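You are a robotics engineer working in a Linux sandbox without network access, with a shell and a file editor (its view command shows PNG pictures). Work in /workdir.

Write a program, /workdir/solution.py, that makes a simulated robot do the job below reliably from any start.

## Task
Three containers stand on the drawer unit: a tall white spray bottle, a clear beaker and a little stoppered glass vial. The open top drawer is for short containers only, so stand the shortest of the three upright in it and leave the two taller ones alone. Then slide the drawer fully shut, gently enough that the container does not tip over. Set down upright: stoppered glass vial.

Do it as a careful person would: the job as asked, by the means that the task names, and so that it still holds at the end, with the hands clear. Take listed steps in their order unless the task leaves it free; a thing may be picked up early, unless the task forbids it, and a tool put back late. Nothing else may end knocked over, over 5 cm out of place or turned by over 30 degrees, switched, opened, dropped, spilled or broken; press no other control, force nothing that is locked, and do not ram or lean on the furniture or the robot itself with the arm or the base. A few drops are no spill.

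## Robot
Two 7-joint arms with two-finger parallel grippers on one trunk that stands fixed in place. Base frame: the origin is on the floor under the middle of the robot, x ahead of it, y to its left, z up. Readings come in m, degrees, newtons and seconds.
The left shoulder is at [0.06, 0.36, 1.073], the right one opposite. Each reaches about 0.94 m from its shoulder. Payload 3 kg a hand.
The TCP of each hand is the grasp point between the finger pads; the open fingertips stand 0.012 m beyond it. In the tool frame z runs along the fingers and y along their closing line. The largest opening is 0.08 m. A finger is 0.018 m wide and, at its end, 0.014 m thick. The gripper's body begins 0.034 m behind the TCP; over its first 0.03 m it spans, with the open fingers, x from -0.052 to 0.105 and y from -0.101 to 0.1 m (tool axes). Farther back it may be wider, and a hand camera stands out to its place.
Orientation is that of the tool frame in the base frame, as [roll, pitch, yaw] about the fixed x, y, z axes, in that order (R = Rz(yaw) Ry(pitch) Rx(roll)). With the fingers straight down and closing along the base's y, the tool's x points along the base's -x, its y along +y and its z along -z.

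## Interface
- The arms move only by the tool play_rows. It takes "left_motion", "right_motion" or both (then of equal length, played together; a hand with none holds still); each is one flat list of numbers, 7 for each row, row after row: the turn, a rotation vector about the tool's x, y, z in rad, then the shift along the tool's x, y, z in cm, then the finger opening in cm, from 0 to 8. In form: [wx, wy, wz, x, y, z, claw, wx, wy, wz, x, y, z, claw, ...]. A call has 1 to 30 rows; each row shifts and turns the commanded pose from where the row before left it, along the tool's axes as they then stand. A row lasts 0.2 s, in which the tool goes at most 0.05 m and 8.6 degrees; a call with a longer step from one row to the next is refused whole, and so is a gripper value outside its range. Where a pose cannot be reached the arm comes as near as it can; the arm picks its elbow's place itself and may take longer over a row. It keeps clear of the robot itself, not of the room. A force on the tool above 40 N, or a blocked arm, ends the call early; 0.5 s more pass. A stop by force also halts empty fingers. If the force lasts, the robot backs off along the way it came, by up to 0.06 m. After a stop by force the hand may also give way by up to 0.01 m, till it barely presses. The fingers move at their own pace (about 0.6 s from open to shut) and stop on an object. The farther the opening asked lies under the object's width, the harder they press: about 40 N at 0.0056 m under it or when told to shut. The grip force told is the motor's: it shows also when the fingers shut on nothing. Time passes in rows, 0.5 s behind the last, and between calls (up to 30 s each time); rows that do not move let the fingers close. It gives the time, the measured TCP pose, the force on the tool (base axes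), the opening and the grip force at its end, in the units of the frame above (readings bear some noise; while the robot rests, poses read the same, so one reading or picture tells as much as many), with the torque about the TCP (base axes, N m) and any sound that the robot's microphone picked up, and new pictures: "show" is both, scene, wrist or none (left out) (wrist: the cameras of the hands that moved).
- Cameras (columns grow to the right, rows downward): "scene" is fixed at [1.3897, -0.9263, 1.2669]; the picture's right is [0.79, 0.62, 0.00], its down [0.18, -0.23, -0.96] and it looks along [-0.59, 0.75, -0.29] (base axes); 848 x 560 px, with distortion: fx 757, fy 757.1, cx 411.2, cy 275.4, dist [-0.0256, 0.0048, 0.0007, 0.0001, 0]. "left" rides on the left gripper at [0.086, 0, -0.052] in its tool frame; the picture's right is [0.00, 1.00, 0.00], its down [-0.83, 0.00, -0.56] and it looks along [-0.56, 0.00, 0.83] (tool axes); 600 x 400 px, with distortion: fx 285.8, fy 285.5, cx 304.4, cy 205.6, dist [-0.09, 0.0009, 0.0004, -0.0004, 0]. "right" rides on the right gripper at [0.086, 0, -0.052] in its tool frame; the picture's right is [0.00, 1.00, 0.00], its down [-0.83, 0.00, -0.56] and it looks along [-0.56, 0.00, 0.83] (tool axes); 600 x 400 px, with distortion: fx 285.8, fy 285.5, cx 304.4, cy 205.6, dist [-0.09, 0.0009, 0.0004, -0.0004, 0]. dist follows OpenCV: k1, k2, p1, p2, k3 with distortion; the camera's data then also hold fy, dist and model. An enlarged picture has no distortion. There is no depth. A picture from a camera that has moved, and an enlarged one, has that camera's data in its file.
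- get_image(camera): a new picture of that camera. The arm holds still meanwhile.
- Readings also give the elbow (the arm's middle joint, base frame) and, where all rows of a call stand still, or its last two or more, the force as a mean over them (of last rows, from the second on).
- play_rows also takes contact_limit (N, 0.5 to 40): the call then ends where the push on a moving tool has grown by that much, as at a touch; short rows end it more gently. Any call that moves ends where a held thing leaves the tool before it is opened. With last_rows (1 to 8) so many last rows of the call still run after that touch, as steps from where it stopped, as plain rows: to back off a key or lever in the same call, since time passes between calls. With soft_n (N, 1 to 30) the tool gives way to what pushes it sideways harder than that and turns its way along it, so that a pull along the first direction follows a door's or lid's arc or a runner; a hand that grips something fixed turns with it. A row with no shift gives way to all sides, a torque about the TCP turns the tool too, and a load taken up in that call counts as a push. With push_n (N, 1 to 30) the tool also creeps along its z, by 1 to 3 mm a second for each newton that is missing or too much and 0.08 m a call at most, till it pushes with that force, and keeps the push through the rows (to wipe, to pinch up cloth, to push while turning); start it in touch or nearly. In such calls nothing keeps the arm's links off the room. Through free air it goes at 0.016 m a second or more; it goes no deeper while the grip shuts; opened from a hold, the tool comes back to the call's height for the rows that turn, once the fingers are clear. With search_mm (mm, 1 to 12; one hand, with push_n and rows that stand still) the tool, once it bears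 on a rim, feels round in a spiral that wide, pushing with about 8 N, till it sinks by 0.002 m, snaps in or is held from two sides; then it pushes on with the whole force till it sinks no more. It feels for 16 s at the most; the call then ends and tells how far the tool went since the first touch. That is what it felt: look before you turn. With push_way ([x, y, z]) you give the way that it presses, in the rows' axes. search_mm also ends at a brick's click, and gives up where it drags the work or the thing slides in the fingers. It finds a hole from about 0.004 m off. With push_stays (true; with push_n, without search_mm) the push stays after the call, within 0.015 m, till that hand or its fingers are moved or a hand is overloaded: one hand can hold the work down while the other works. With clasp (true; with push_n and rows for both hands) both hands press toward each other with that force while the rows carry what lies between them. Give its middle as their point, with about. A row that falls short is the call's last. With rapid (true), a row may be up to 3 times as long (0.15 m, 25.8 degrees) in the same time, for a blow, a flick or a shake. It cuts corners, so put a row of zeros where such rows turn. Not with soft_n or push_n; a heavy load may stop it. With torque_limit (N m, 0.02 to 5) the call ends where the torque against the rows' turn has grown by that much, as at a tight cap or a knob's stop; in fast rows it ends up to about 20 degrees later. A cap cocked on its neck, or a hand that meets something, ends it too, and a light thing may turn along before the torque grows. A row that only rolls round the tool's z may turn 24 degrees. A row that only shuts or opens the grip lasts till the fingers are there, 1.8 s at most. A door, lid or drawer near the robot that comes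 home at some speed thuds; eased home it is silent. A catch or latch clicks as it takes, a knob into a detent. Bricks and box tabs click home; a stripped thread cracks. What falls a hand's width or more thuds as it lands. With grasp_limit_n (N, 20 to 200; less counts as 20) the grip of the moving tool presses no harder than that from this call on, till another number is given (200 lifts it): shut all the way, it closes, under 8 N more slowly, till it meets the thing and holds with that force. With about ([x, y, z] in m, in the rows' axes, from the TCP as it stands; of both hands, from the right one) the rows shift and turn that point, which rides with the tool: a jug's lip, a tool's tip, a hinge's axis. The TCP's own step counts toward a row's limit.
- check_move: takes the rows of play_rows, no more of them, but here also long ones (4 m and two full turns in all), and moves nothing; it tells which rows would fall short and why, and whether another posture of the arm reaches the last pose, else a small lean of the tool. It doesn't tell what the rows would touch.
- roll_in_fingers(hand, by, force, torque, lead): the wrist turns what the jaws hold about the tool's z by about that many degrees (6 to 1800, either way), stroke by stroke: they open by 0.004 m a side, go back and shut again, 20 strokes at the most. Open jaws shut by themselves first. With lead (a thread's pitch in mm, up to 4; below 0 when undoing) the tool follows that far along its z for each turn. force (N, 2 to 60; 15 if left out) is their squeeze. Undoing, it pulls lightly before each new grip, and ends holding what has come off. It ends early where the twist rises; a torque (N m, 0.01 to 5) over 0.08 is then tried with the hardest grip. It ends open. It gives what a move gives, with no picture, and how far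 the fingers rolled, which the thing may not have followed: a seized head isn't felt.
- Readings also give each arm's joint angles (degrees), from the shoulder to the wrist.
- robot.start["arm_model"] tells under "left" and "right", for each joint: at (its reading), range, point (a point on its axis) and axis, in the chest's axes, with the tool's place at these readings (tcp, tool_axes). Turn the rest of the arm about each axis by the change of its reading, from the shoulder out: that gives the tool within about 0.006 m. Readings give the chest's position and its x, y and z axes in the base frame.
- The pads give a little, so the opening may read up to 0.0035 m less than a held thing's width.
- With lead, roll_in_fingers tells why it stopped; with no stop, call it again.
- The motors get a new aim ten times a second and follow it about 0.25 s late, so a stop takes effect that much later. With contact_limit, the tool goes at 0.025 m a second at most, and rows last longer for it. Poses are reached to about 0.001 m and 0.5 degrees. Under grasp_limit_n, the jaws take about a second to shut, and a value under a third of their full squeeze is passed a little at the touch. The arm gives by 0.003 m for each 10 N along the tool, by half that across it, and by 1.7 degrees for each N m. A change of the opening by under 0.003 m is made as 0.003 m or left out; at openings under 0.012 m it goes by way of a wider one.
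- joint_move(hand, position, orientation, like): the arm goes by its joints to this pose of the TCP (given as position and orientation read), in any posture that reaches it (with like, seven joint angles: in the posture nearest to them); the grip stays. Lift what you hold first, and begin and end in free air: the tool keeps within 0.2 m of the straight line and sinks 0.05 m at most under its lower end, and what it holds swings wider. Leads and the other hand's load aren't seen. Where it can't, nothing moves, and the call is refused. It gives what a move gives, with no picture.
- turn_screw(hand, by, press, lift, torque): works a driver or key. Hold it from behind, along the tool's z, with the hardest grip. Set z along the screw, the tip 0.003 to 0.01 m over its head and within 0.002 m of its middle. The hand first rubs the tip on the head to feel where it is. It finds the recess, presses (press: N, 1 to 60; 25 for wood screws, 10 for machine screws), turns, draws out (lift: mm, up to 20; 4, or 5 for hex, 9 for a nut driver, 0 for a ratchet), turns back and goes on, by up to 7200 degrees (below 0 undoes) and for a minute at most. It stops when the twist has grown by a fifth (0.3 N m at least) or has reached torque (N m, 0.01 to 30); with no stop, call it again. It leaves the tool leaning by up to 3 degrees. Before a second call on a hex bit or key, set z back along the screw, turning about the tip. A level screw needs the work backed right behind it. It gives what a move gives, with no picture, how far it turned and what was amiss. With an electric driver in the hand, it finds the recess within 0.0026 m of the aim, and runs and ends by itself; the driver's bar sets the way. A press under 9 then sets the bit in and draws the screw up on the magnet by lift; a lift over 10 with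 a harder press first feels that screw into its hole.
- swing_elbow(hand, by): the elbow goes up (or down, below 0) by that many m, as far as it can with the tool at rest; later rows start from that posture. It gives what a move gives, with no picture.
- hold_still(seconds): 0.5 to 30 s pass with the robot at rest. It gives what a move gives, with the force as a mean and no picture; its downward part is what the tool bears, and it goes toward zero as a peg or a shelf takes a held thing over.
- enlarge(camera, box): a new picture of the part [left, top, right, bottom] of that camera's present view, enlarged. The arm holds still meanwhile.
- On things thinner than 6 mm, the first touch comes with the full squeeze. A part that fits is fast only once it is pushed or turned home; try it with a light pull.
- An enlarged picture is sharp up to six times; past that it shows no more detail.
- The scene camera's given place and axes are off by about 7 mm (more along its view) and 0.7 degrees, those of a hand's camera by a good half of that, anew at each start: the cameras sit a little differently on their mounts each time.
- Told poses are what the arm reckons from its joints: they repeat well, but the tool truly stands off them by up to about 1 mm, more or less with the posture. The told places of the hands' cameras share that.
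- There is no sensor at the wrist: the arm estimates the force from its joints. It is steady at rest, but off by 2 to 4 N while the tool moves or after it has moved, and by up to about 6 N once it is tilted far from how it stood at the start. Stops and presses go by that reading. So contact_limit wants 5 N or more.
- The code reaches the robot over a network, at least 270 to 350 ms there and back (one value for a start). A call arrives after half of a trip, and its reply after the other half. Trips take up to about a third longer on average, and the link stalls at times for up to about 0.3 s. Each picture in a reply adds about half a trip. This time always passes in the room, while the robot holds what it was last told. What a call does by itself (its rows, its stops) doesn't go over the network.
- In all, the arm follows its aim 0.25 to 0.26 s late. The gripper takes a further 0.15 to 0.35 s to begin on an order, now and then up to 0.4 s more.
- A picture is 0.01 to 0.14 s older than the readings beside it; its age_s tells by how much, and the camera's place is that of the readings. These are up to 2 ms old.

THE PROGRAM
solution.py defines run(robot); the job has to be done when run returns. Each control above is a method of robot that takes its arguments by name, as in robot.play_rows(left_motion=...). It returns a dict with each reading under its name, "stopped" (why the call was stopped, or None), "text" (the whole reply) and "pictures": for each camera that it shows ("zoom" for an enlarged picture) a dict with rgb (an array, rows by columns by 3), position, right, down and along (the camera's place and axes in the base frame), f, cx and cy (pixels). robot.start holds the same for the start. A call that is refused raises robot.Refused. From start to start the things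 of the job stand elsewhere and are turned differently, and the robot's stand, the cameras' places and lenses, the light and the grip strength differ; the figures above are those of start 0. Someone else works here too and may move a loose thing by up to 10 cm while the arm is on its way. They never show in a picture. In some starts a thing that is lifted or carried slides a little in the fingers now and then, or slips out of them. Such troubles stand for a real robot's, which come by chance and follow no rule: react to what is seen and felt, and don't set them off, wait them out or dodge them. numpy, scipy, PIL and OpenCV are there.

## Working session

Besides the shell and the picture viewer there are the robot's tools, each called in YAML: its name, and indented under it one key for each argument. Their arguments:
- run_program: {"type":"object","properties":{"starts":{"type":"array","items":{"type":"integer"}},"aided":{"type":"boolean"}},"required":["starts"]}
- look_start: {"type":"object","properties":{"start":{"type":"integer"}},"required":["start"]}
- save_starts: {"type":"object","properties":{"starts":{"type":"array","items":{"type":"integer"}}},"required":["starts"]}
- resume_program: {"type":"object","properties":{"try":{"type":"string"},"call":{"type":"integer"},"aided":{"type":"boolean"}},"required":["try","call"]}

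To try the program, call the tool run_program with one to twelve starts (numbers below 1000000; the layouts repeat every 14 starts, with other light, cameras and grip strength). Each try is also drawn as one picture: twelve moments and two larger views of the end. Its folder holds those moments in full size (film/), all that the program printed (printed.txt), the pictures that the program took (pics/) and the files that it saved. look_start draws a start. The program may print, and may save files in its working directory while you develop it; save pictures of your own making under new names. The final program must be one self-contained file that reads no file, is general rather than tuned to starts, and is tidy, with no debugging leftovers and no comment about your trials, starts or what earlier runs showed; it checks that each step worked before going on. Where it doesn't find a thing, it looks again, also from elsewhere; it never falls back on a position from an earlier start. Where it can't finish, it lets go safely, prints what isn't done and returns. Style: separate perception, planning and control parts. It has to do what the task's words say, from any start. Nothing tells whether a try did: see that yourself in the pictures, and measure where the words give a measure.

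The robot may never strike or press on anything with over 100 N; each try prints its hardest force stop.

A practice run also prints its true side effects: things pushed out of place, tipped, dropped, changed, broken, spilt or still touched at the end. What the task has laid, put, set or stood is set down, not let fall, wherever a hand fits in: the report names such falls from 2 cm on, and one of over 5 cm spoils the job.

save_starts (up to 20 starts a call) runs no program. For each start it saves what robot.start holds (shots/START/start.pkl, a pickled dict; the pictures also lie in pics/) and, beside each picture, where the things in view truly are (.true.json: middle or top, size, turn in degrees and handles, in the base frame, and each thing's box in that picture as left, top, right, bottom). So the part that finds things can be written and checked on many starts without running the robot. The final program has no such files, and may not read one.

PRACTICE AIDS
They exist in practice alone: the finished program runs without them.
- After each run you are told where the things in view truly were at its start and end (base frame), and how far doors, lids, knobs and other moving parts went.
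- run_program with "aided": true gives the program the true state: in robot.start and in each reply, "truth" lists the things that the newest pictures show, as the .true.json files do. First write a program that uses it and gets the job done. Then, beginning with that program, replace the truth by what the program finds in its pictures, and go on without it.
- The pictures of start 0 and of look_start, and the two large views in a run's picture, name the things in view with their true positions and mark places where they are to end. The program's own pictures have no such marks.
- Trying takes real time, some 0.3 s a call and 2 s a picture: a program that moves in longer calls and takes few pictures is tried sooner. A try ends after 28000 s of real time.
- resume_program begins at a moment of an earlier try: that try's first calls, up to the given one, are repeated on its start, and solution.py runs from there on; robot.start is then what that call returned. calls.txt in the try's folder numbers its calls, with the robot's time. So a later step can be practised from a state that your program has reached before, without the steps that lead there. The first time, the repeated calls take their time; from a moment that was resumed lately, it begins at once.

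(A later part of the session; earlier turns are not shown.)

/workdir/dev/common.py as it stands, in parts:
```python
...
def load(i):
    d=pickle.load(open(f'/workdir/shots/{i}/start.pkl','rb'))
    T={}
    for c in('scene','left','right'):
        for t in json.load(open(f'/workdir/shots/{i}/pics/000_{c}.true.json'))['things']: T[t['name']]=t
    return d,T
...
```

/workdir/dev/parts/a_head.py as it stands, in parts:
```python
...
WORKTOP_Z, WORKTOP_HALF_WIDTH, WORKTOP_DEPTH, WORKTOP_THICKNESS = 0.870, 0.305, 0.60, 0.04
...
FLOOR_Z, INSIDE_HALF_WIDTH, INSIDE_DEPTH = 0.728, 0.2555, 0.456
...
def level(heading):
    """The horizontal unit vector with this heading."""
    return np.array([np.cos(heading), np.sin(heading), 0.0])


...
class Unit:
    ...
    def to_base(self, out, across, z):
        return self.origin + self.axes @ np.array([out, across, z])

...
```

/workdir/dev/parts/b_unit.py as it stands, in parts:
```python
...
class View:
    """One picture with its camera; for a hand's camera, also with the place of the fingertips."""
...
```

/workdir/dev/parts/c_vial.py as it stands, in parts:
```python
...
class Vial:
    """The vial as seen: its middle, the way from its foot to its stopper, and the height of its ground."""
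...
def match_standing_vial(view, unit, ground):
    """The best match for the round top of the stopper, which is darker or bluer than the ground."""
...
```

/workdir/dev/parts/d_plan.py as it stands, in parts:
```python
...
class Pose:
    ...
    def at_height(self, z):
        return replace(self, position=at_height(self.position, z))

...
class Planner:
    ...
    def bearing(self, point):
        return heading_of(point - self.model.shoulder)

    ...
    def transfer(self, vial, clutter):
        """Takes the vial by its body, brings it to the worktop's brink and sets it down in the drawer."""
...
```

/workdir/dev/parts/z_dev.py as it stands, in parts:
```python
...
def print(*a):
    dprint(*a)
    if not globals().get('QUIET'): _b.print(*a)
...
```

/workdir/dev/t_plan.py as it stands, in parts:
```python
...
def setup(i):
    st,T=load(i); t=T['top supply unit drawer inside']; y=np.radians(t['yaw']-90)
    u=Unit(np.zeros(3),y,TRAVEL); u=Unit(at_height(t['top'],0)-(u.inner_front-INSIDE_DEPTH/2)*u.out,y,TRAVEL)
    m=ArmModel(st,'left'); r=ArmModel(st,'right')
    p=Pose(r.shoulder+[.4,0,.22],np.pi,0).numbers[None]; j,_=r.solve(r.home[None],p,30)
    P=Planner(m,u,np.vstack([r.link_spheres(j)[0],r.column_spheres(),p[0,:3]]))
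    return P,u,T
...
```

run_program:
  starts: [1412,1413,70001,70002,70003,70004,70006,70009,70010,70011,70023,70028]

```text
start 1412: the program ran to its end; ended at 125 s after 45 calls; force stops 0; side effects: none; picture: runs/018_start1412/film.png
truly, at the start (base frame, m): stoppered vial middle [0.933, 0.27, 0.894], turned -135.0 degrees; top supply unit drawer inside top [0.75, 0.043, 0.728], turned -45.0 degrees; top supply unit drawer middle [0.705, -0.002, 0.744], slid to 0.445 (shut 0.0, open 0.445)
truly, at the end (base frame, m): stoppered vial middle [1.102, 0.322, 0.752], turned -155.0 degrees; top supply unit drawer middle [1.02, 0.313, 0.744], slid to -0.0 (shut 0.0, open 0.445); cleanroom sponge middle [1.059, 0.183, 0.883]; inspection lamp button middle [0.499, -0.685, 1.177], slid to -0.0 (shut 0.0, open 0.004); waste beaker middle [1.132, 0.285, 0.917], turned -135.0 degrees; rubber stopper middle [1.102, 0.322, 0.775], turned -155.0 degrees
truly, parts that move: top supply unit drawer slides from 0 (shut) to 445 (open) mm: 445 at the start, -0 to 445 on the way, -0 at the end; second supply unit drawer slides from 0 (shut) to 445 (open) mm: 0 at the start, 0 to 0 on the way, 0 at the end; third supply unit drawer slides from 0 (shut) to 445 (open) mm: 0 at the start, 0 to 0 on the way, 0 at the end; inspection lamp button slides from 0 (shut) to 4 (open) mm: -0 at the start, -0 to -0 on the way, -0 at the end
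Done: the vial stands in the drawer, and the drawer is shut.

start 1413: the program ran to its end; ended at 117 s after 41 calls; force stops 0; side effects: none; picture: runs/018_start1413/film.png
truly, at the start (base frame, m): stoppered vial middle [0.782, 0.137, 0.894], turned -135.0 degrees; top supply unit drawer inside top [0.609, -0.098, 0.728], turned -45.0 degrees; top supply unit drawer middle [0.564, -0.143, 0.744], slid to 0.445 (shut 0.0, open 0.445); rubber stopper middle [0.782, 0.137, 0.916], turned -135.0 degrees
truly, at the end (base frame, m): stoppered vial middle [0.903, 0.124, 0.752], turned -163.0 degrees; top supply unit drawer middle [0.878, 0.171, 0.744], slid to -0.0 (shut 0.0, open 0.445); cleanroom sponge middle [0.918, 0.041, 0.883]; rubber stopper middle [0.903, 0.124, 0.775], turned -163.0 degrees; waste beaker middle [0.981, 0.153, 0.917], turned -135.0 degrees
truly, parts that move: top supply unit drawer slides from 0 (shut) to 445 (open) mm: 445 at the start, -0 to 445 on the way, -0 at the end; second supply unit drawer slides from 0 (shut) to 445 (open) mm: 0 at the start, 0 to 0 on the way, 0 at the end; third supply unit drawer slides from 0 (shut) to 445 (open) mm: 0 at the start, 0 to 0 on the way, 0 at the end
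Done: the vial stands in the drawer, and the drawer is shut.

start 70001: the program ran to its end; ended at 156 s after 60 calls; force stops 0; side effects: none; picture: runs/018_start70001/film.png
truly, at the start (base frame, m): stoppered vial middle [0.783, 0.277, 0.894], turned -135.0 degrees; top supply unit drawer inside top [0.68, -0.027, 0.728], turned -45.0 degrees; top supply unit drawer middle [0.634, -0.073, 0.744], slid to 0.445 (shut 0.0, open 0.445); rubber stopper middle [0.783, 0.277, 0.916], turned -135.0 degrees
truly, at the end (base frame, m): stoppered vial middle [1.005, 0.225, 0.752], turned -150.0 degrees; top supply unit drawer middle [0.949, 0.242, 0.744], slid to -0.0 (shut 0.0, open 0.445); cleanroom sponge middle [0.989, 0.112, 0.883]; waste beaker middle [0.983, 0.293, 0.917], turned -135.0 degrees; rubber stopper middle [1.005, 0.225, 0.775], turned -150.0 degrees; inspection lamp button middle [0.428, -0.755, 1.177], slid to -0.0 (shut 0.0, open 0.004)
truly, parts that move: top supply unit drawer slides from 0 (shut) to 445 (open) mm: 445 at the start, 0 to 445 on the way, -0 at the end; second supply unit drawer slides from 0 (shut) to 445 (open) mm: 0 at the start, 0 to 0 on the way, 0 at the end; inspection lamp button slides from 0 (shut) to 4 (open) mm: -0 at the start, -0 to -0 on the way, -0 at the end
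Looking again: the vial slid in the fingers.
Done: the vial stands in the drawer, and the drawer is shut.

start 70002: the program ran to its end; ended at 129 s after 46 calls; force stops 0; side effects: none; picture: runs/018_start70002/film.png
truly, at the start (base frame, m): stoppered vial middle [0.772, 0.359, 0.894], turned -135.0 degrees; top supply unit drawer inside top [0.715, 0.008, 0.728], turned -45.0 degrees; top supply unit drawer middle [0.67, -0.037, 0.744], slid to 0.445 (shut 0.0, open 0.445); rubber stopper middle [0.772, 0.359, 0.916], turned -135.0 degrees
truly, at the end (base frame, m): stoppered vial middle [1.037, 0.258, 0.752], turned -167.0 degrees; top supply unit drawer middle [0.984, 0.277, 0.744], slid to -0.0 (shut 0.0, open 0.445); cleanroom sponge middle [1.024, 0.147, 0.883]; waste beaker middle [0.971, 0.375, 0.917], turned -135.0 degrees; inspection lamp button middle [0.464, -0.72, 1.177], slid to -0.0 (shut 0.0, open 0.004); rubber stopper middle [1.037, 0.258, 0.775], turned -167.0 degrees
truly, parts that move: top supply unit drawer slides from 0 (shut) to 445 (open) mm: 445 at the start, -0 to 445 on the way, -0 at the end; second supply unit drawer slides from 0 (shut) to 445 (open) mm: 0 at the start, 0 to 0 on the way, 0 at the end; third supply unit drawer slides from 0 (shut) to 445 (open) mm: 0 at the start, 0 to 0 on the way, 0 at the end; inspection lamp button slides from 0 (shut) to 4 (open) mm: -0 at the start, -0 to -0 on the way, -0 at the end
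Done: the vial stands in the drawer, and the drawer is shut.

start 70003: the program ran to its end; ended at 47 s after 21 calls; force stops 0; side effects: sample vial tipped; picture: runs/018_start70003/film.png
truly, at the start (base frame, m): stoppered vial middle [0.95, 0.252, 0.894], turned -135.0 degrees; top supply unit drawer inside top [0.75, 0.043, 0.728], turned -45.0 degrees; top supply unit drawer middle [0.705, -0.002, 0.744], slid to 0.445 (shut 0.0, open 0.445)
truly, at the end (base frame, m): stoppered vial middle [0.971, 0.256, 0.881], turned -76.0 degrees; top supply unit drawer inside top [0.75, 0.043, 0.728], turned -45.0 degrees; top supply unit drawer middle [0.705, -0.002, 0.744], slid to 0.445 (shut 0.0, open 0.445); rubber stopper middle [0.993, 0.255, 0.88], turned -76.0 degrees; cleanroom sponge middle [1.059, 0.183, 0.883]; waste beaker middle [1.15, 0.267, 0.917], turned -135.0 degrees; inspection lamp button middle [0.499, -0.685, 1.177], slid to -0.0 (shut 0.0, open 0.004); funnel middle [1.14, 0.469, 0.932], turned -115.0 degrees; alcohol spray bottle middle [1.279, 0.332, 0.982], turned -135.0 degrees; second supply unit drawer middle [1.02, 0.313, 0.609], slid to 0.0 (shut 0.0, open 0.445)
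truly, parts that move: top supply unit drawer slides from 0 (shut) to 445 (open) mm: 445 at the start, 445 to 445 on the way, 445 at the end; second supply unit drawer slides from 0 (shut) to 445 (open) mm: 0 at the start, 0 to 0 on the way, 0 at the end; third supply unit drawer slides from 0 (shut) to 445 (open) mm: 0 at the start, 0 to 0 on the way, 0 at the end; inspection lamp button slides from 0 (shut) to 4 (open) mm: -0 at the start, -0 to -0 on the way, -0 at the end
Looking again: stopped in row 7 (left hand): the held thing left the tool; the commanded pose is now the measured one.
Not done: standing the vial in the drawer and shutting it (the arm has no clear way to the vial).

start 70004: the program ran to its end; ended at 124 s after 45 calls; force stops 0; side effects: none; picture: runs/018_start70004/film.png
truly, at the start (base frame, m): stoppered vial middle [0.833, 0.369, 0.894], turned -135.0 degrees; top supply unit drawer inside top [0.75, 0.043, 0.728], turned -45.0 degrees; top supply unit drawer middle [0.705, -0.002, 0.744], slid to 0.445 (shut 0.0, open 0.445); rubber stopper middle [0.833, 0.369, 0.916], turned -135.0 degrees
truly, at the end (base frame, m): stoppered vial middle [1.102, 0.325, 0.752], turned -161.0 degrees; top supply unit drawer middle [1.02, 0.313, 0.744], slid to -0.0 (shut 0.0, open 0.445); cleanroom sponge middle [1.059, 0.183, 0.883]; inspection lamp button middle [0.499, -0.685, 1.177], slid to -0.0 (shut 0.0, open 0.004); waste beaker middle [1.032, 0.385, 0.917], turned -135.0 degrees; rubber stopper middle [1.102, 0.325, 0.775], turned -161.0 degrees
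truly, parts that move: top supply unit drawer slides from 0 (shut) to 445 (open) mm: 445 at the start, 0 to 445 on the way, -0 at the end; inspection lamp button slides from 0 (shut) to 4 (open) mm: -0 at the start, -0 to -0 on the way, -0 at the end
Done: the vial stands in the drawer, and the drawer is shut.

start 70006: the program ran to its end; ended at 126 s after 46 calls; force stops 0; side effects: none; picture: runs/018_start70006/film.png
truly, at the start (base frame, m): stoppered vial middle [0.776, 0.214, 0.894], turned -135.0 degrees; top supply unit drawer inside top [0.68, -0.098, 0.728], turned -45.0 degrees; top supply unit drawer middle [0.634, -0.143, 0.744], slid to 0.445 (shut 0.0, open 0.445); rubber stopper middle [0.776, 0.214, 0.916], turned -135.0 degrees
truly, at the end (base frame, m): stoppered vial middle [0.975, 0.121, 0.752], turned -157.0 degrees; top supply unit drawer middle [0.949, 0.171, 0.744], slid to -0.0 (shut 0.0, open 0.445); cleanroom sponge middle [0.989, 0.041, 0.883]; waste beaker middle [0.975, 0.23, 0.917], turned -135.0 degrees; rubber stopper middle [0.975, 0.121, 0.775], turned -157.0 degrees
truly, parts that move: top supply unit drawer slides from 0 (shut) to 445 (open) mm: 445 at the start, 0 to 445 on the way, -0 at the end; second supply unit drawer slides from 0 (shut) to 445 (open) mm: 0 at the start, 0 to 0 on the way, 0 at the end; third supply unit drawer slides from 0 (shut) to 445 (open) mm: 0 at the start, 0 to 0 on the way, 0 at the end
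Done: the vial stands in the drawer, and the drawer is shut.

start 70009: the program ran to its end; ended at 126 s after 42 calls; force stops 0; side effects: none; picture: runs/018_start70009/film.png
truly, at the start (base frame, m): stoppered vial middle [0.437, 0.8, 0.894], turned -90.0 degrees; top supply unit drawer inside top [0.5, 0.511, 0.728], turned 0.0 degrees; top supply unit drawer middle [0.5, 0.447, 0.744], slid to 0.445 (shut 0.0, open 0.445); rubber stopper middle [0.437, 0.8, 0.916], turned -90.0 degrees
truly, at the end (base frame, m): stoppered vial middle [0.597, 0.88, 0.752], turned -150.0 degrees; top supply unit drawer middle [0.5, 0.892, 0.744], slid to -0.0 (shut 0.0, open 0.445); cleanroom sponge middle [0.62, 0.828, 0.883]; waste beaker middle [0.567, 0.952, 0.917], turned -90.0 degrees; rubber stopper middle [0.597, 0.88, 0.775], turned -150.0 degrees; inspection lamp button middle [0.837, -0.181, 1.177], slid to -0.0 (shut 0.0, open 0.004)
truly, parts that move: top supply unit drawer slides from 0 (shut) to 445 (open) mm: 445 at the start, -0 to 445 on the way, -0 at the end; digital scale tare button slides from 0 (shut) to 2 (open) mm: -0 at the start, -0 to -0 on the way, -0 at the end; second supply unit drawer slides from 0 (shut) to 445 (open) mm: 0 at the start, 0 to 0 on the way, 0 at the end; third supply unit drawer slides from 0 (shut) to 445 (open) mm: 0 at the start, 0 to 0 on the way, 0 at the end; inspection lamp button slides from 0 (shut) to 4 (open) mm: -0 at the start, -0 to -0 on the way, -0 at the end
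Done: the vial stands in the drawer, and the drawer is shut.

start 70010: the program ran to its end; ended at 126 s after 46 calls; force stops 0; side effects: none; picture: runs/018_start70010/film.png
truly, at the start (base frame, m): stoppered vial middle [0.915, 0.349, 0.894], turned -135.0 degrees; top supply unit drawer inside top [0.75, 0.043, 0.728], turned -45.0 degrees; top supply unit drawer middle [0.705, -0.002, 0.744], slid to 0.445 (shut 0.0, open 0.445)
truly, at the end (base frame, m): stoppered vial middle [1.072, 0.297, 0.752], turned -151.0 degrees; top supply unit drawer middle [1.02, 0.313, 0.744], slid to -0.0 (shut 0.0, open 0.445); cleanroom sponge middle [1.059, 0.183, 0.883]; inspection lamp button middle [0.499, -0.685, 1.177], slid to -0.0 (shut 0.0, open 0.004); rubber stopper middle [1.072, 0.297, 0.775], turned -151.0 degrees; waste beaker middle [1.114, 0.365, 0.917], turned -135.0 degrees
truly, parts that move: top supply unit drawer slides from 0 (shut) to 445 (open) mm: 445 at the start, 0 to 445 on the way, -0 at the end; second supply unit drawer slides from 0 (shut) to 445 (open) mm: 0 at the start, 0 to 0 on the way, 0 at the end; third supply unit drawer slides from 0 (shut) to 445 (open) mm: 0 at the start, 0 to 0 on the way, 0 at the end; inspection lamp button slides from 0 (shut) to 4 (open) mm: -0 at the start, -0 to -0 on the way, -0 at the end
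Done: the vial stands in the drawer, and the drawer is shut.

start 70011: the program ran to its end; ended at 120 s after 41 calls; force stops 0; side effects: none; picture: runs/018_start70011/film.png
truly, at the start (base frame, m): stoppered vial middle [0.695, 0.224, 0.894], turned -135.0 degrees; top supply unit drawer inside top [0.609, -0.098, 0.728], turned -45.0 degrees; top supply unit drawer middle [0.564, -0.144, 0.744], slid to 0.445 (shut 0.0, open 0.445); rubber stopper middle [0.695, 0.224, 0.916], turned -135.0 degrees
truly, at the end (base frame, m): stoppered vial middle [0.902, 0.127, 0.752], turned -168.0 degrees; top supply unit drawer middle [0.878, 0.171, 0.744], slid to -0.0 (shut 0.0, open 0.445); cleanroom sponge middle [0.918, 0.041, 0.883]; waste beaker middle [0.894, 0.24, 0.917], turned -135.0 degrees; rubber stopper middle [0.902, 0.127, 0.775], turned -168.0 degrees
truly, parts that move: top supply unit drawer slides from 0 (shut) to 445 (open) mm: 445 at the start, -0 to 445 on the way, -0 at the end; second supply unit drawer slides from 0 (shut) to 445 (open) mm: 0 at the start, 0 to 0 on the way, 0 at the end; third supply unit drawer slides from 0 (shut) to 445 (open) mm: 0 at the start, 0 to 0 on the way, 0 at the end
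Done: the vial stands in the drawer, and the drawer is shut.

start 70023: the program ran to its end; ended at 126 s after 43 calls; force stops 0; side effects: none; picture: runs/018_start70023/film.png
truly, at the start (base frame, m): stoppered vial middle [0.437, 0.8, 0.894], turned -90.0 degrees; top supply unit drawer inside top [0.5, 0.511, 0.728], turned 0.0 degrees; top supply unit drawer middle [0.5, 0.447, 0.744], slid to 0.445 (shut 0.0, open 0.445); rubber stopper middle [0.437, 0.8, 0.916], turned -90.0 degrees; digital scale middle [0.73, -0.33, 0.929], turned -90.0 degrees
truly, at the end (base frame, m): stoppered vial middle [0.599, 0.877, 0.752], turned -149.0 degrees; top supply unit drawer middle [0.5, 0.892, 0.744], slid to -0.0 (shut 0.0, open 0.445); cleanroom sponge middle [0.62, 0.828, 0.883]; rubber stopper middle [0.599, 0.877, 0.775], turned -149.0 degrees; waste beaker middle [0.567, 0.952, 0.917], turned -90.0 degrees; inspection lamp button middle [0.837, -0.181, 1.177], slid to -0.0 (shut 0.0, open 0.004)
truly, parts that move: top supply unit drawer slides from 0 (shut) to 445 (open) mm: 445 at the start, -0 to 445 on the way, -0 at the end; digital scale tare button slides from 0 (shut) to 2 (open) mm: -0 at the start, -0 to -0 on the way, -0 at the end; second supply unit drawer slides from 0 (shut) to 445 (open) mm: 0 at the start, 0 to 0 on the way, 0 at the end; third supply unit drawer slides from 0 (shut) to 445 (open) mm: 0 at the start, 0 to 0 on the way, 0 at the end; inspection lamp button slides from 0 (shut) to 4 (open) mm: -0 at the start, -0 to -0 on the way, -0 at the end
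Done: the vial stands in the drawer, and the drawer is shut.

start 70028: the program ran to its end; ended at 128 s after 46 calls; force stops 0; side effects: none; picture: runs/018_start70028/film.png
truly, at the start (base frame, m): stoppered vial middle [0.935, 0.267, 0.894], turned -135.0 degrees; top supply unit drawer inside top [0.75, 0.043, 0.728], turned -45.0 degrees; top supply unit drawer middle [0.705, -0.002, 0.744], slid to 0.445 (shut 0.0, open 0.445)
truly, at the end (base frame, m): stoppered vial middle [1.073, 0.292, 0.752], turned -157.0 degrees; top supply unit drawer middle [1.02, 0.313, 0.744], slid to -0.0 (shut 0.0, open 0.445); cleanroom sponge middle [1.059, 0.183, 0.883]; inspection lamp button middle [0.499, -0.685, 1.177], slid to -0.0 (shut 0.0, open 0.004); waste beaker middle [1.135, 0.282, 0.917], turned -135.0 degrees; rubber stopper middle [1.073, 0.292, 0.775], turned -157.0 degrees
truly, parts that move: top supply unit drawer slides from 0 (shut) to 445 (open) mm: 445 at the start, -0 to 445 on the way, -0 at the end; second supply unit drawer slides from 0 (shut) to 445 (open) mm: 0 at the start, 0 to 0 on the way, 0 at the end; third supply unit drawer slides from 0 (shut) to 445 (open) mm: 0 at the start, 0 to 0 on the way, 0 at the end; inspection lamp button slides from 0 (shut) to 4 (open) mm: -0 at the start, -0 to -0 on the way, -0 at the end
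Done: the vial stands in the drawer, and the drawer is shut.
```

View /workdir/runs/018_start70003/film.png

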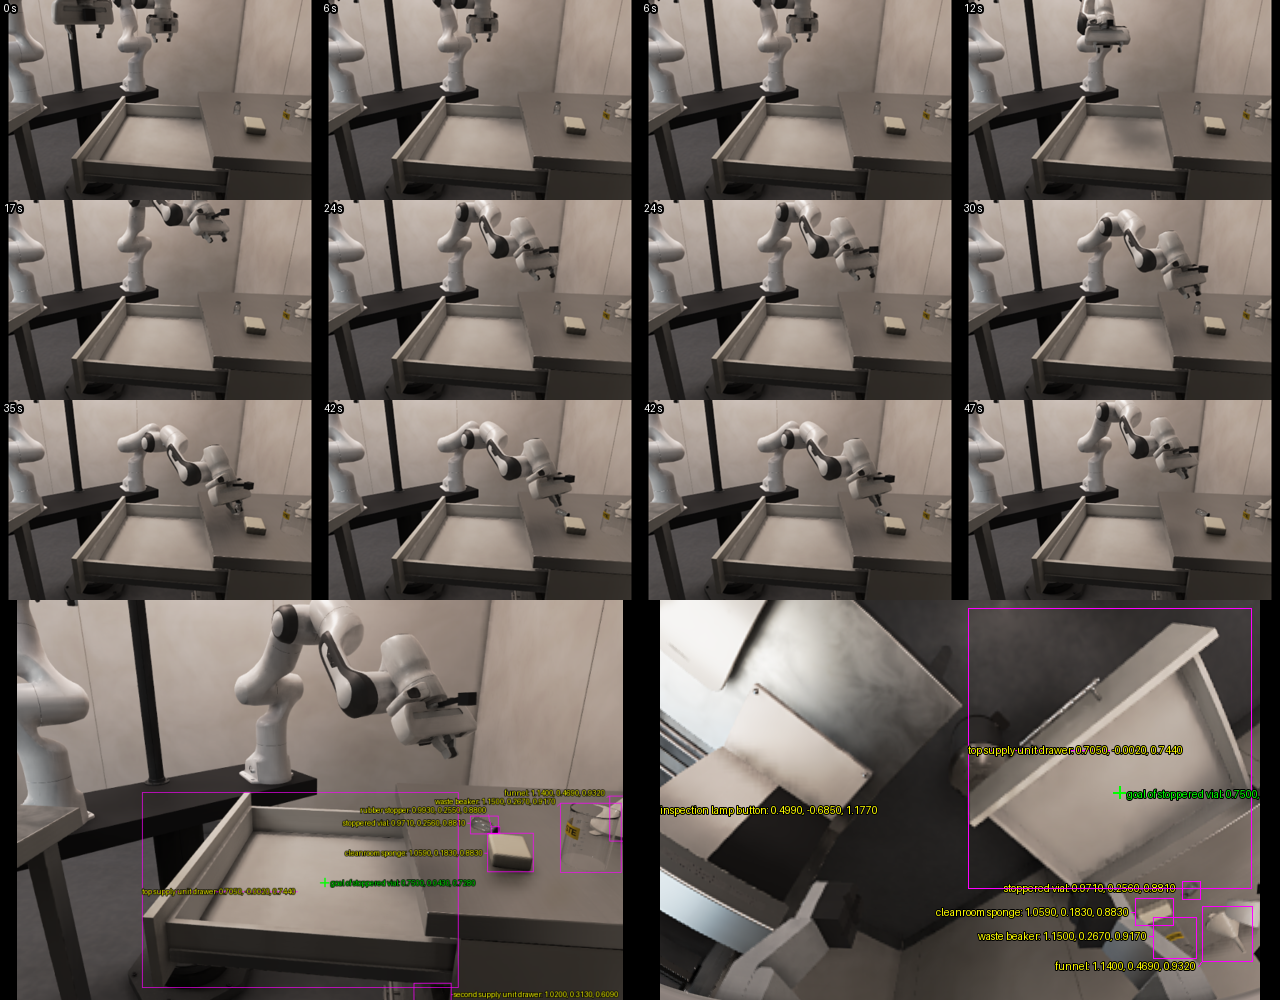

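```bash
cd /workdir && cat > dev/pics.py <<'EOF'
import glob,cv2,numpy as np,sys
fs=sorted(glob.glob('/workdir/runs/'+sys.argv[1]+'/pics/*_left.png'))[int(sys.argv[2]) if len(sys.argv)>2 else 2:]
ims=[]
for f in fs[:12]:
    im=cv2.imread(f); im=cv2.resize(im,(450,300)); cv2.putText(im,f.split('/')[-1],(5,18),0,0.6,(0,255,255),1); ims.append(im)
while len(ims)%3: ims.append(np.zeros_like(ims[0]))
cv2.imwrite('/workdir/v/p_'+sys.argv[1]+'.png',np.vstack([np.hstack(ims[i:i+3]) for i in range(0,len(ims),3)]))
EOF
python dev/pics.py 018_start70003 4; cat runs/018_start70003/calls.txt; cd dev; ls . parts; cat parts/z_dev.py parts/x_inj.py parts/m.py t_plan.py summ.py t_clear.py; grep -n DEV parts/[a-f]*.py
```

```text
1 6.0 s play_rows
2 11.5 s joint_move
3 12.6 s play_rows
4 12.9 s get_image
5 16.6 s play_rows
6 17.0 s get_image
7 20.5 s play_rows
8 20.9 s get_image
9 23.9 s play_rows
10 24.3 s get_image
11 28.1 s play_rows
12 29.8 s play_rows
13 30.2 s get_image
14 33.1 s play_rows
15 35.3 s play_rows
16 36.7 s play_rows
17 39.3 s play_rows
18 41.5 s play_rows
19 43.8 s play_rows
20 45.9 s play_rows
21 46.2 s get_image
.:
R.pkl
base.py
build.sh
common.py
data.pkl
data.py
ex1.py
final_v1.py
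m1.py
m2.py
m3.py
parts
pics.py
s.py
sheet.py
summ.py
t_cal.py
t_clear.py
t_dbg.py
t_open.py
t_plan.py
t_u2.py
t_unit.py
t_v.py

parts:
a_head.py
b2_cal.py
b_unit.py
c_vial.py
d_plan.py
e_control.py
f_job.py
m.py
q.py
x_blind.py
x_drop.py
x_inj.py
z_dev.py

_run=run
import builtins as _b
_f=open('dev.txt','w')
def dprint(*a): _b.print(*a,file=_f,flush=True)
def print(*a):
    dprint(*a)
    if not globals().get('QUIET'): _b.print(*a)
class _Spy:
    def __init__(s,r): s._r=r; s.start=r.start; s.Refused=r.Refused; s.n=0; s.log=[]
    def __getattr__(s,name):
        f=getattr(s._r,name)
        def g(**k):
            s.n+=1; l=f(**k)
            side='right' if 'right_motion' in k or k.get('hand')=='right' else 'left'
            if side+'_position' in l:
                dprint('  #',s.n,name[:5],'t',l['t'],l[side+'_position'],l[side+'_orientation'],'F',l[side+'_wrist_force'],'w',l[side+'_gripper_width'],l[side+'_grasp_force'],'q',[round(x) for x in l[side+'_joint angles']],l['stopped'] or '',[x for x in l['text'].split('\n') if not x.startswith(('left','right','t:','chest','stopped'))] or '')
            else:
                tr=[(t['centre'],t.get('tilt')) for t in l.get('truth') or [] if t['name']=='stoppered vial']
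                dprint('  #',s.n,name,k,tr or '')
                if l.get('truth') is not None: s.log.append((s.n,l['truth']))
            return l
        return g
def run(robot):
    np.set_printoptions(precision=4,suppress=True,linewidth=250,legacy='1.25')
    s=_Spy(robot)
    try: _run(s)
    finally:
        if s.log:
            import json; json.dump(s.log,open('truth.json','w'))

# practice only: topple the vial first, or pretend it stood elsewhere, or pretend it tipped on the ride
_Job=Job
class Job(_Job):
    def locate_unit(self):
        super().locate_unit()
        rng=self.rng=np.random.default_rng(int(self.robot.start['left_position'][0]*1e4)+SEED)
        self.fake=MODE=='moved'; self.ride=MODE=='moved'
        if MODE!='lying': return
        arm=self.arm
        vial,cl=self.search(None); pl=self.planner.transfer(vial,cl); self.take(vial,pl); arm.move(pl['lifted'].moved(.02*UP))
        drawer=rng.random()<.6
        for _ in range(40):
            h=rng.uniform(-np.pi,np.pi)
            p=self.unit.to_base(rng.uniform(.1,.28),rng.uniform(-.15,.1),FLOOR_Z+.03) if drawer else self.unit.to_base(rng.uniform(-.18,-.05),self.unit.to_local(vial.middle)[1]+rng.uniform(-.03,.02),WORKTOP_Z+.03)
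            d=Pose(p,h,pl['grip'].tilt-np.radians(50))
            q=self.planner.choose([Plan({'a':pl['lifted'].moved(.05*UP),'o':d.at_least(.94),'d':d},0)])
            if q: break
            if _==25: drawer=True
        arm.move(q['a'],q['o'],q['d']); arm.set_fingers(GRIP_OPENING); arm.rise_to(CLEAR_Z)
        dprint('INJ drawer',drawer,'stopper toward',round(np.degrees(wrapped(h+np.pi-self.planner.bearing(p)))),self.unit.to_local(p)[:2].round(2))
    def search(self,place):
        v,c=super().search(place)
        if self.fake:
            self.fake=False; d=self.rng.uniform(.015,.1)*level(self.planner.bearing(v.middle)+self.rng.uniform(1.6,4.7)); dprint('INJ',d)
            v=replace(v,middle=v.middle+d)
        return v,c
    def check_ride(self,*a):
        super().check_ride(*a)
        if self.ride: self.ride=self.stowed=False; dprint('INJ ride')
MODE='lying';SEED=1
from common import *
import sys,time,multiprocessing as mp
exec(code('a_head','b_unit','b2_cal','c_vial','d_plan'))
def setup(i):
    st,T=load(i); t=T['top supply unit drawer inside']; y=np.radians(t['yaw']-90)
    u=Unit(np.zeros(3),y,TRAVEL); u=Unit(at_height(t['top'],0)-(u.inner_front-INSIDE_DEPTH/2)*u.out,y,TRAVEL)
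    m=ArmModel(st,'left'); r=ArmModel(st,'right')
    p=Pose(r.shoulder+[.4,0,.22],np.pi,0).numbers[None]; j,_=r.solve(r.home[None],p,30)
    P=Planner(m,u,np.vstack([r.link_spheres(j)[0],r.column_spheres(),p[0,:3]]))
    return P,u,T
def one(i):
    P,u,T=setup(i); c=np.array(T['stoppered vial']['centre']); N=np.zeros((0,3)); o=[str(i),'side%d'%P.own_side]
    e=lambda p:'--' if p is None else '%.1f'%P.last_ease
    o+=['look']+[e(P.look_at(*a)) for g in (WORKTOP_Z,FLOOR_Z) for a in P.overviews(g)]
    t=time.time(); p=P.transfer(Vial(c,UP,WORKTOP_Z,1),N); o+=['T%.1fs'%(time.time()-t),e(p),'%d'%np.degrees(p['grip'].tilt),str(u.to_local(p['down'].position)[:2].round(2))]
    o+=['cl',e(P.look_at(at_height(c,WORKTOP_Z),.24)),e(P.look_at(at_height(p['down'].position,FLOOR_Z),.24))]
    o+=['mv']+[e(P.transfer(Vial(c+d*level(P.bearing(c)),UP,WORKTOP_Z,1),N)) for d in (-.1,.05,.1)]
    for op in (.22,.25,.29):
        P.unit=u; o+=['|',e(P.slide(op))]; P.unit=replace(u,opening=op); o+=[e(P.slide(0)),e(P.slide(.42)),e(P.look_at(*P.overviews(FLOOR_Z)[0]))]
    return ' '.join(o)
if __name__=='__main__':
    print(load(0)[0]['arm_model']['left']['range'],[t for n,t in load(0)[1].items() if 'spray' in n or 'bottle' in n])
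    print('\n'.join(mp.Pool().map(one,range(14))))
import sys,re,glob
for d in sorted(glob.glob(f'/workdir/runs/{sys.argv[1]}_start*'),key=lambda s:int(s.split('start')[-1])):
    out=[]
    for l in open(d+'/dev.txt').read().split('\n'):
        if m:=re.search(r'play_ t \S+ \[\S+ \S+ (\S+)\].* w (\S+) (\S+)',l):
            if float(m[3])>5 and float(m[2])>.001: out.append('w%.1f@%d'%(1000*float(m[2]),1000*float(m[1])))
        if m:=re.search(r'match_(\w)\S+ \S+ \[.*?\] \[.*?\] (\S+)',l): out.append(m[1]+m[2].replace('0.','.'))
        if m:=re.search(r'opening=(\S+), support=(.{3})',l): out.append('U%.3f/%s'%(float(m[1]),m[2]))
        if l.startswith('short'): out.append('sh%d%s'%(round(1000*float(l.split()[1])),l.split()[2][0]))
        if l.startswith(('Looking','Not done','INJ')): out.append('<'+l[:110]+'>')
        if m:=re.search(r"heard: ([^']*)",l): out.append(m[1])
    print(d.split('start')[-1],' '.join(out))
from t_plan import *
for pre in sys.argv[1:]:
  for d in sorted(glob.glob(f'/workdir/runs/{pre}_start*'),key=lambda s:int(s.split('start')[-1])):
    i=int(d.split('start')[-1]); P,u,T=setup(i%14); op=TRAVEL; rows=[]; shut=False
    for l in open(d+'/dev.txt'):
        if m:=re.search(r'^Unit.*opening=(\S+),',l): op=float(m[1])
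        if l.startswith("the drawer's front"): shut=True
        if m:=re.search(r'# (\d+) .* t \S+ (\[.*?\]) .* q (\[.*?\])',l):
            if m[1]=='1': continue
            q=np.radians(eval(m[3]))[None]; p=u.to_local(eval(m[2])); o=op
            if shut and p[2]<.83: o=min(op,max(0,p[0]+OVERHANG-(.012 if p[2]>.8 else .053)))
            S=u.to_local(P.model.link_spheres(q)[0]); g=gap_to_boxes(S[:,None],furniture_boxes(u,o))-LINK_RADIUS
            rows.append((round(g.min()*1000),int(g.argmin()),'#'+m[1],'shut' if shut else 'stow',eval(m[3])[2]))
    print(pre,i,i%14,[min(r for r in rows if r[3]==k) for k in ('stow','shut') if any(r[3]==k for r in rows)])
parts/b2_cal.py:26:    find_mount_error.contrast = contrast.max()  #DEV
parts/b_unit.py:11:        self.rgb = np.asarray(picture["rgb"], np.uint8)  #DEV
parts/c_vial.py:85:    match_standing_vial.parts = dark[i, j], blue[i, j]  #DEV
parts/c_vial.py:137:        if matches[-1].score >= max(m.score for m in matches): match_lying_vial.parts = busy_round[spot], scores.max(), scores[(k + np.arange(41, 50)) % 90].max()  #DEV
parts/c_vial.py:148:    dprint('    ', 'match_standing' if vial.upright else 'match_lying', ground, unit.to_local(vial.middle)[:2], vial.middle[:2], '%.1f' % vial.score, round(np.degrees(heading_of(vial.axis))))  #DEV
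parts/d_plan.py:228:        self.last_ease = ease[best].min()  #DEV
parts/e_control.py:159:        dprint('short', short, stopped)  #DEV
parts/f_job.py:15:    dprint(what, plan)  #DEV
parts/f_job.py:51:            dprint(unit)  #DEV
parts/f_job.py:61:                dprint(self.unit, self.arm.side, self.arm.mount_error)  #DEV
parts/f_job.py:110:            dprint('     match_near 0 [] [] %.1f' % seen.score, seen.middle)  #DEV
parts/f_job.py:176:            dprint(self.unit)  #DEV
```

View /workdir/v/p_018_start70003.png

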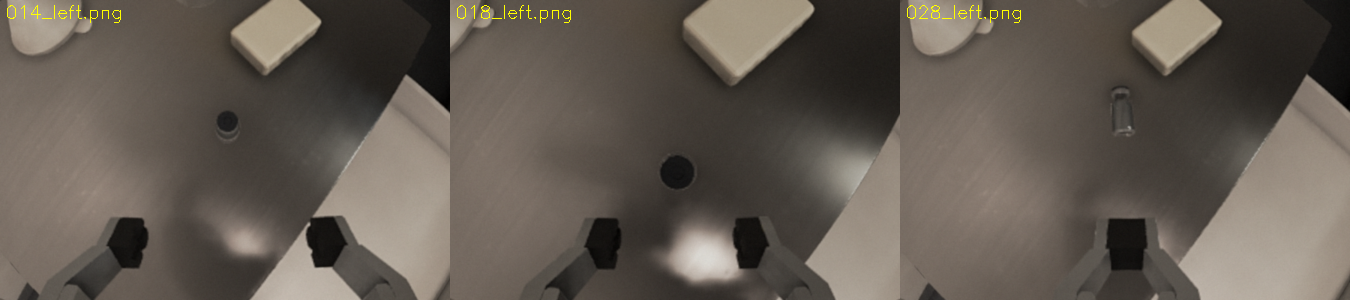

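```bash
cd /workdir/dev && nproc && cat common.py && cat > t_moved.py <<'EOF'
from t_plan import *
import json
from PIL import Image
def pic(f):
    d=json.load(open(f[:-4]+'.json')); d['rgb']=np.array(Image.open(f).convert('RGB')); return d
def chk(d):
    i=int(d.split('start')[-1]); P,u,T=setup(i%14); c=np.array(T['stoppered vial']['centre']); o=[]
    for f in sorted(glob.glob(d+'/pics/*_left.png'))[2:6]:
        v=View(pic(f)); v.fingertips=v.position+np.array([0,.03,.1])@v.axes
        m=match_standing_vial(v,u,WORKTOP_Z); o.append(round(1000*np.linalg.norm((m.middle-c)[:2])))
    return '%d:%s'%(i,max(o))
if __name__=='__main__':
    print(' '.join(mp.Pool().map(chk,[d for p in sys.argv[1:] for d in sorted(glob.glob(f'/workdir/runs/{p}_start*'))])))
EOF
cat /workdir/runs/018_start70003/pics/014_left.json | head -c 600; echo; python t_moved.py 015 016 017 018
cat > t_lie.py <<'EOF'
from t_plan import *
def cov(i):
    P,u,T=setup(i); c=np.array(T['stoppered vial']['centre']); N=np.zeros((0,3)); rng=np.random.default_rng(i); t=time.time()
    s=''
    for h in np.radians(np.arange(0,360,15)):
        a=level(P.bearing(c)+h); p=P.transfer(Vial(at_height(c+.024*a,WORKTOP_Z+.012),a,WORKTOP_Z,1),N); s+='-' if p is None else 'R' if p.cost<3 else 'l'
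    t=(time.time()-t)/24
    n=0
    for k in range(40):
        a=level(rng.uniform(0,6.283)); p=P.transfer(Vial(u.to_base(rng.uniform(.03,.35),rng.uniform(-.22,.22),FLOOR_Z+.012),a,FLOOR_Z,1),N); n+=p is not None
    return '%2d r%.3f %s drawer %d/40 %.2fs'%(i,np.linalg.norm((c-P.model.shoulder)[:2]),s,n,t)
if __name__=='__main__': print('\n'.join(mp.Pool().map(cov,range(14))))
EOF
OMP_NUM_THREADS=1 python t_lie.py
```

```text
2
import pickle,json,numpy as np,cv2
def load(i):
    d=pickle.load(open(f'/workdir/shots/{i}/start.pkl','rb'))
    T={}
    for c in('scene','left','right'):
        for t in json.load(open(f'/workdir/shots/{i}/pics/000_{c}.true.json'))['things']: T[t['name']]=t
    return d,T
def frame(T):
    t=T['top supply unit drawer inside']; o=np.array(t['top'][:2]+[0]); y=np.radians(t['yaw']-90)
    a=np.array([np.cos(y),np.sin(y),0]); return o,np.c_[a,np.cross([0,0,1],a),[0,0,1]]
def ray(p,uv):
    K=np.array([[p['f'],0,p['cx']],[0,p.get('fy',p['f']),p['cy']],[0,0,1]])
    n=cv2.undistortPoints(np.array(uv,float).reshape(-1,1,2),K,np.array(p.get('dist',np.zeros(5)),float)).reshape(2)
    return n[0]*p['right']+n[1]*p['down']+p['along']
def hit(p,uv,z):
    r=ray(p,uv); return p['position']+r*(z-p['position'][2])/r[2]
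import glob,re
def code(*names): return ''.join(open(f'/workdir/dev/parts/{n}.py').read() for n in (names or ('a_head','b_unit','b2_cal','c_vial','d_plan','e_control')))
def pic(f):
    p=json.load(open(f[:-4]+'.json'));p['rgb']=cv2.imread(f)[...,::-1];return p
np.set_printoptions(precision=4,suppress=True,linewidth=200,legacy='1.25')
def runviews(r):
    "list of (pic file, pos, axes, width, truth) for the left pictures of a run"
    from scipy.spatial.transform import Rotation
    d=f'/workdir/runs/{r}'; import os
    f=d+'/dev.txt' if os.path.exists(d+'/dev.txt') else d+'/printed.txt'
    P=sorted(glob.glob(d+'/pics/*_left.png'))[1:];out=[];st=None
    for l in open(f):
        m=re.search(r'# \d+ (play|joint)\S* t \S+ (\[.*?\]) (\[.*?\]) F .* w (\S+)',l)
        if m: st=(np.array(eval(m[2])),Rotation.from_euler('xyz',eval(m[3]),degrees=True).as_matrix(),float(m[4]))
        m=re.search(r"get_image \{'camera': 'left'\} ?(.*)",l)
        if m: out.append((P[len(out)],*st,eval(m[1])[0] if m[1].strip() else None))
    return out
{"position": [0.9035, 0.2577, 1.1051], "right": [-0.1198, -0.9928, 0.0014], "down": [-0.9882, 0.1191, -0.0966], "along": [0.0959, -0.0129, -0.9953], "f": 285.8, "cx": 304.4, "cy": 205.6, "fy": 285.5, "dist": [-0.09, 0.0009, 0.0004, -0.0004, 0], "model": "radial", "age_s": 0.025}
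100:3 101:5 102:4 103:7 104:6 105:5 106:5 107:4 108:5 109:3 110:7 111:6 112:5 113:5 120998:4 2714:5 31415:4 346003:2 500011:1 58206:5 654321:5 77777:7 808080:2 999983:1 1400:3 1401:2 1402:8 1403:4 1404:8 1405:6 1406:2 1407:3 1408:4 1409:4 1410:11 1411:2 1412:4 1413:6 70001:6 70002:7 70003:1 70004:7 70006:2 70009:4 70010:4 70011:6 70023:4 70028:4
 0 r0.880 ll-------RRRRRRR-------- drawer 17/40 0.44s
 1 r0.728 lllllRRRRRRRRRRRRRRlllll drawer 23/40 1.12s
 2 r0.712 llllRRRRRRRRRRRRRRRRllll drawer 12/40 1.19s
 3 r0.897 ---------R--RRRR-------- drawer 20/40 0.31s
 4 r0.773 llllllRRRRRRRRRRRRRllll- drawer 17/40 1.08s
 5 r0.881 ll-------RRRRRRR-------- drawer 13/40 0.45s
 6 r0.731 lllllRRRRRRRRRRRRRRlllll drawer 12/40 1.05s
 7 r0.773 llllllRRRRRRRRRRRRRllll- drawer 22/40 0.92s
 8 r0.794 llllll-RRRRRRRRRRR-llll- drawer 18/40 0.87s
 9 r0.579 RRRRRRRRRRRRRRRRRRRRRRRR drawer 26/40 1.64s
10 r0.855 llll----RRRRRRRRR----l-- drawer 21/40 0.62s
11 r0.649 RRRRRRRRRRRRRRRRRRRRRlRR drawer 20/40 1.49s
12 r0.878 lll------RRRRRRR-------- drawer 13/40 0.51s
13 r0.756 llllllRRRRRRRRRRRRRlllll drawer 18/40 1.08s
```

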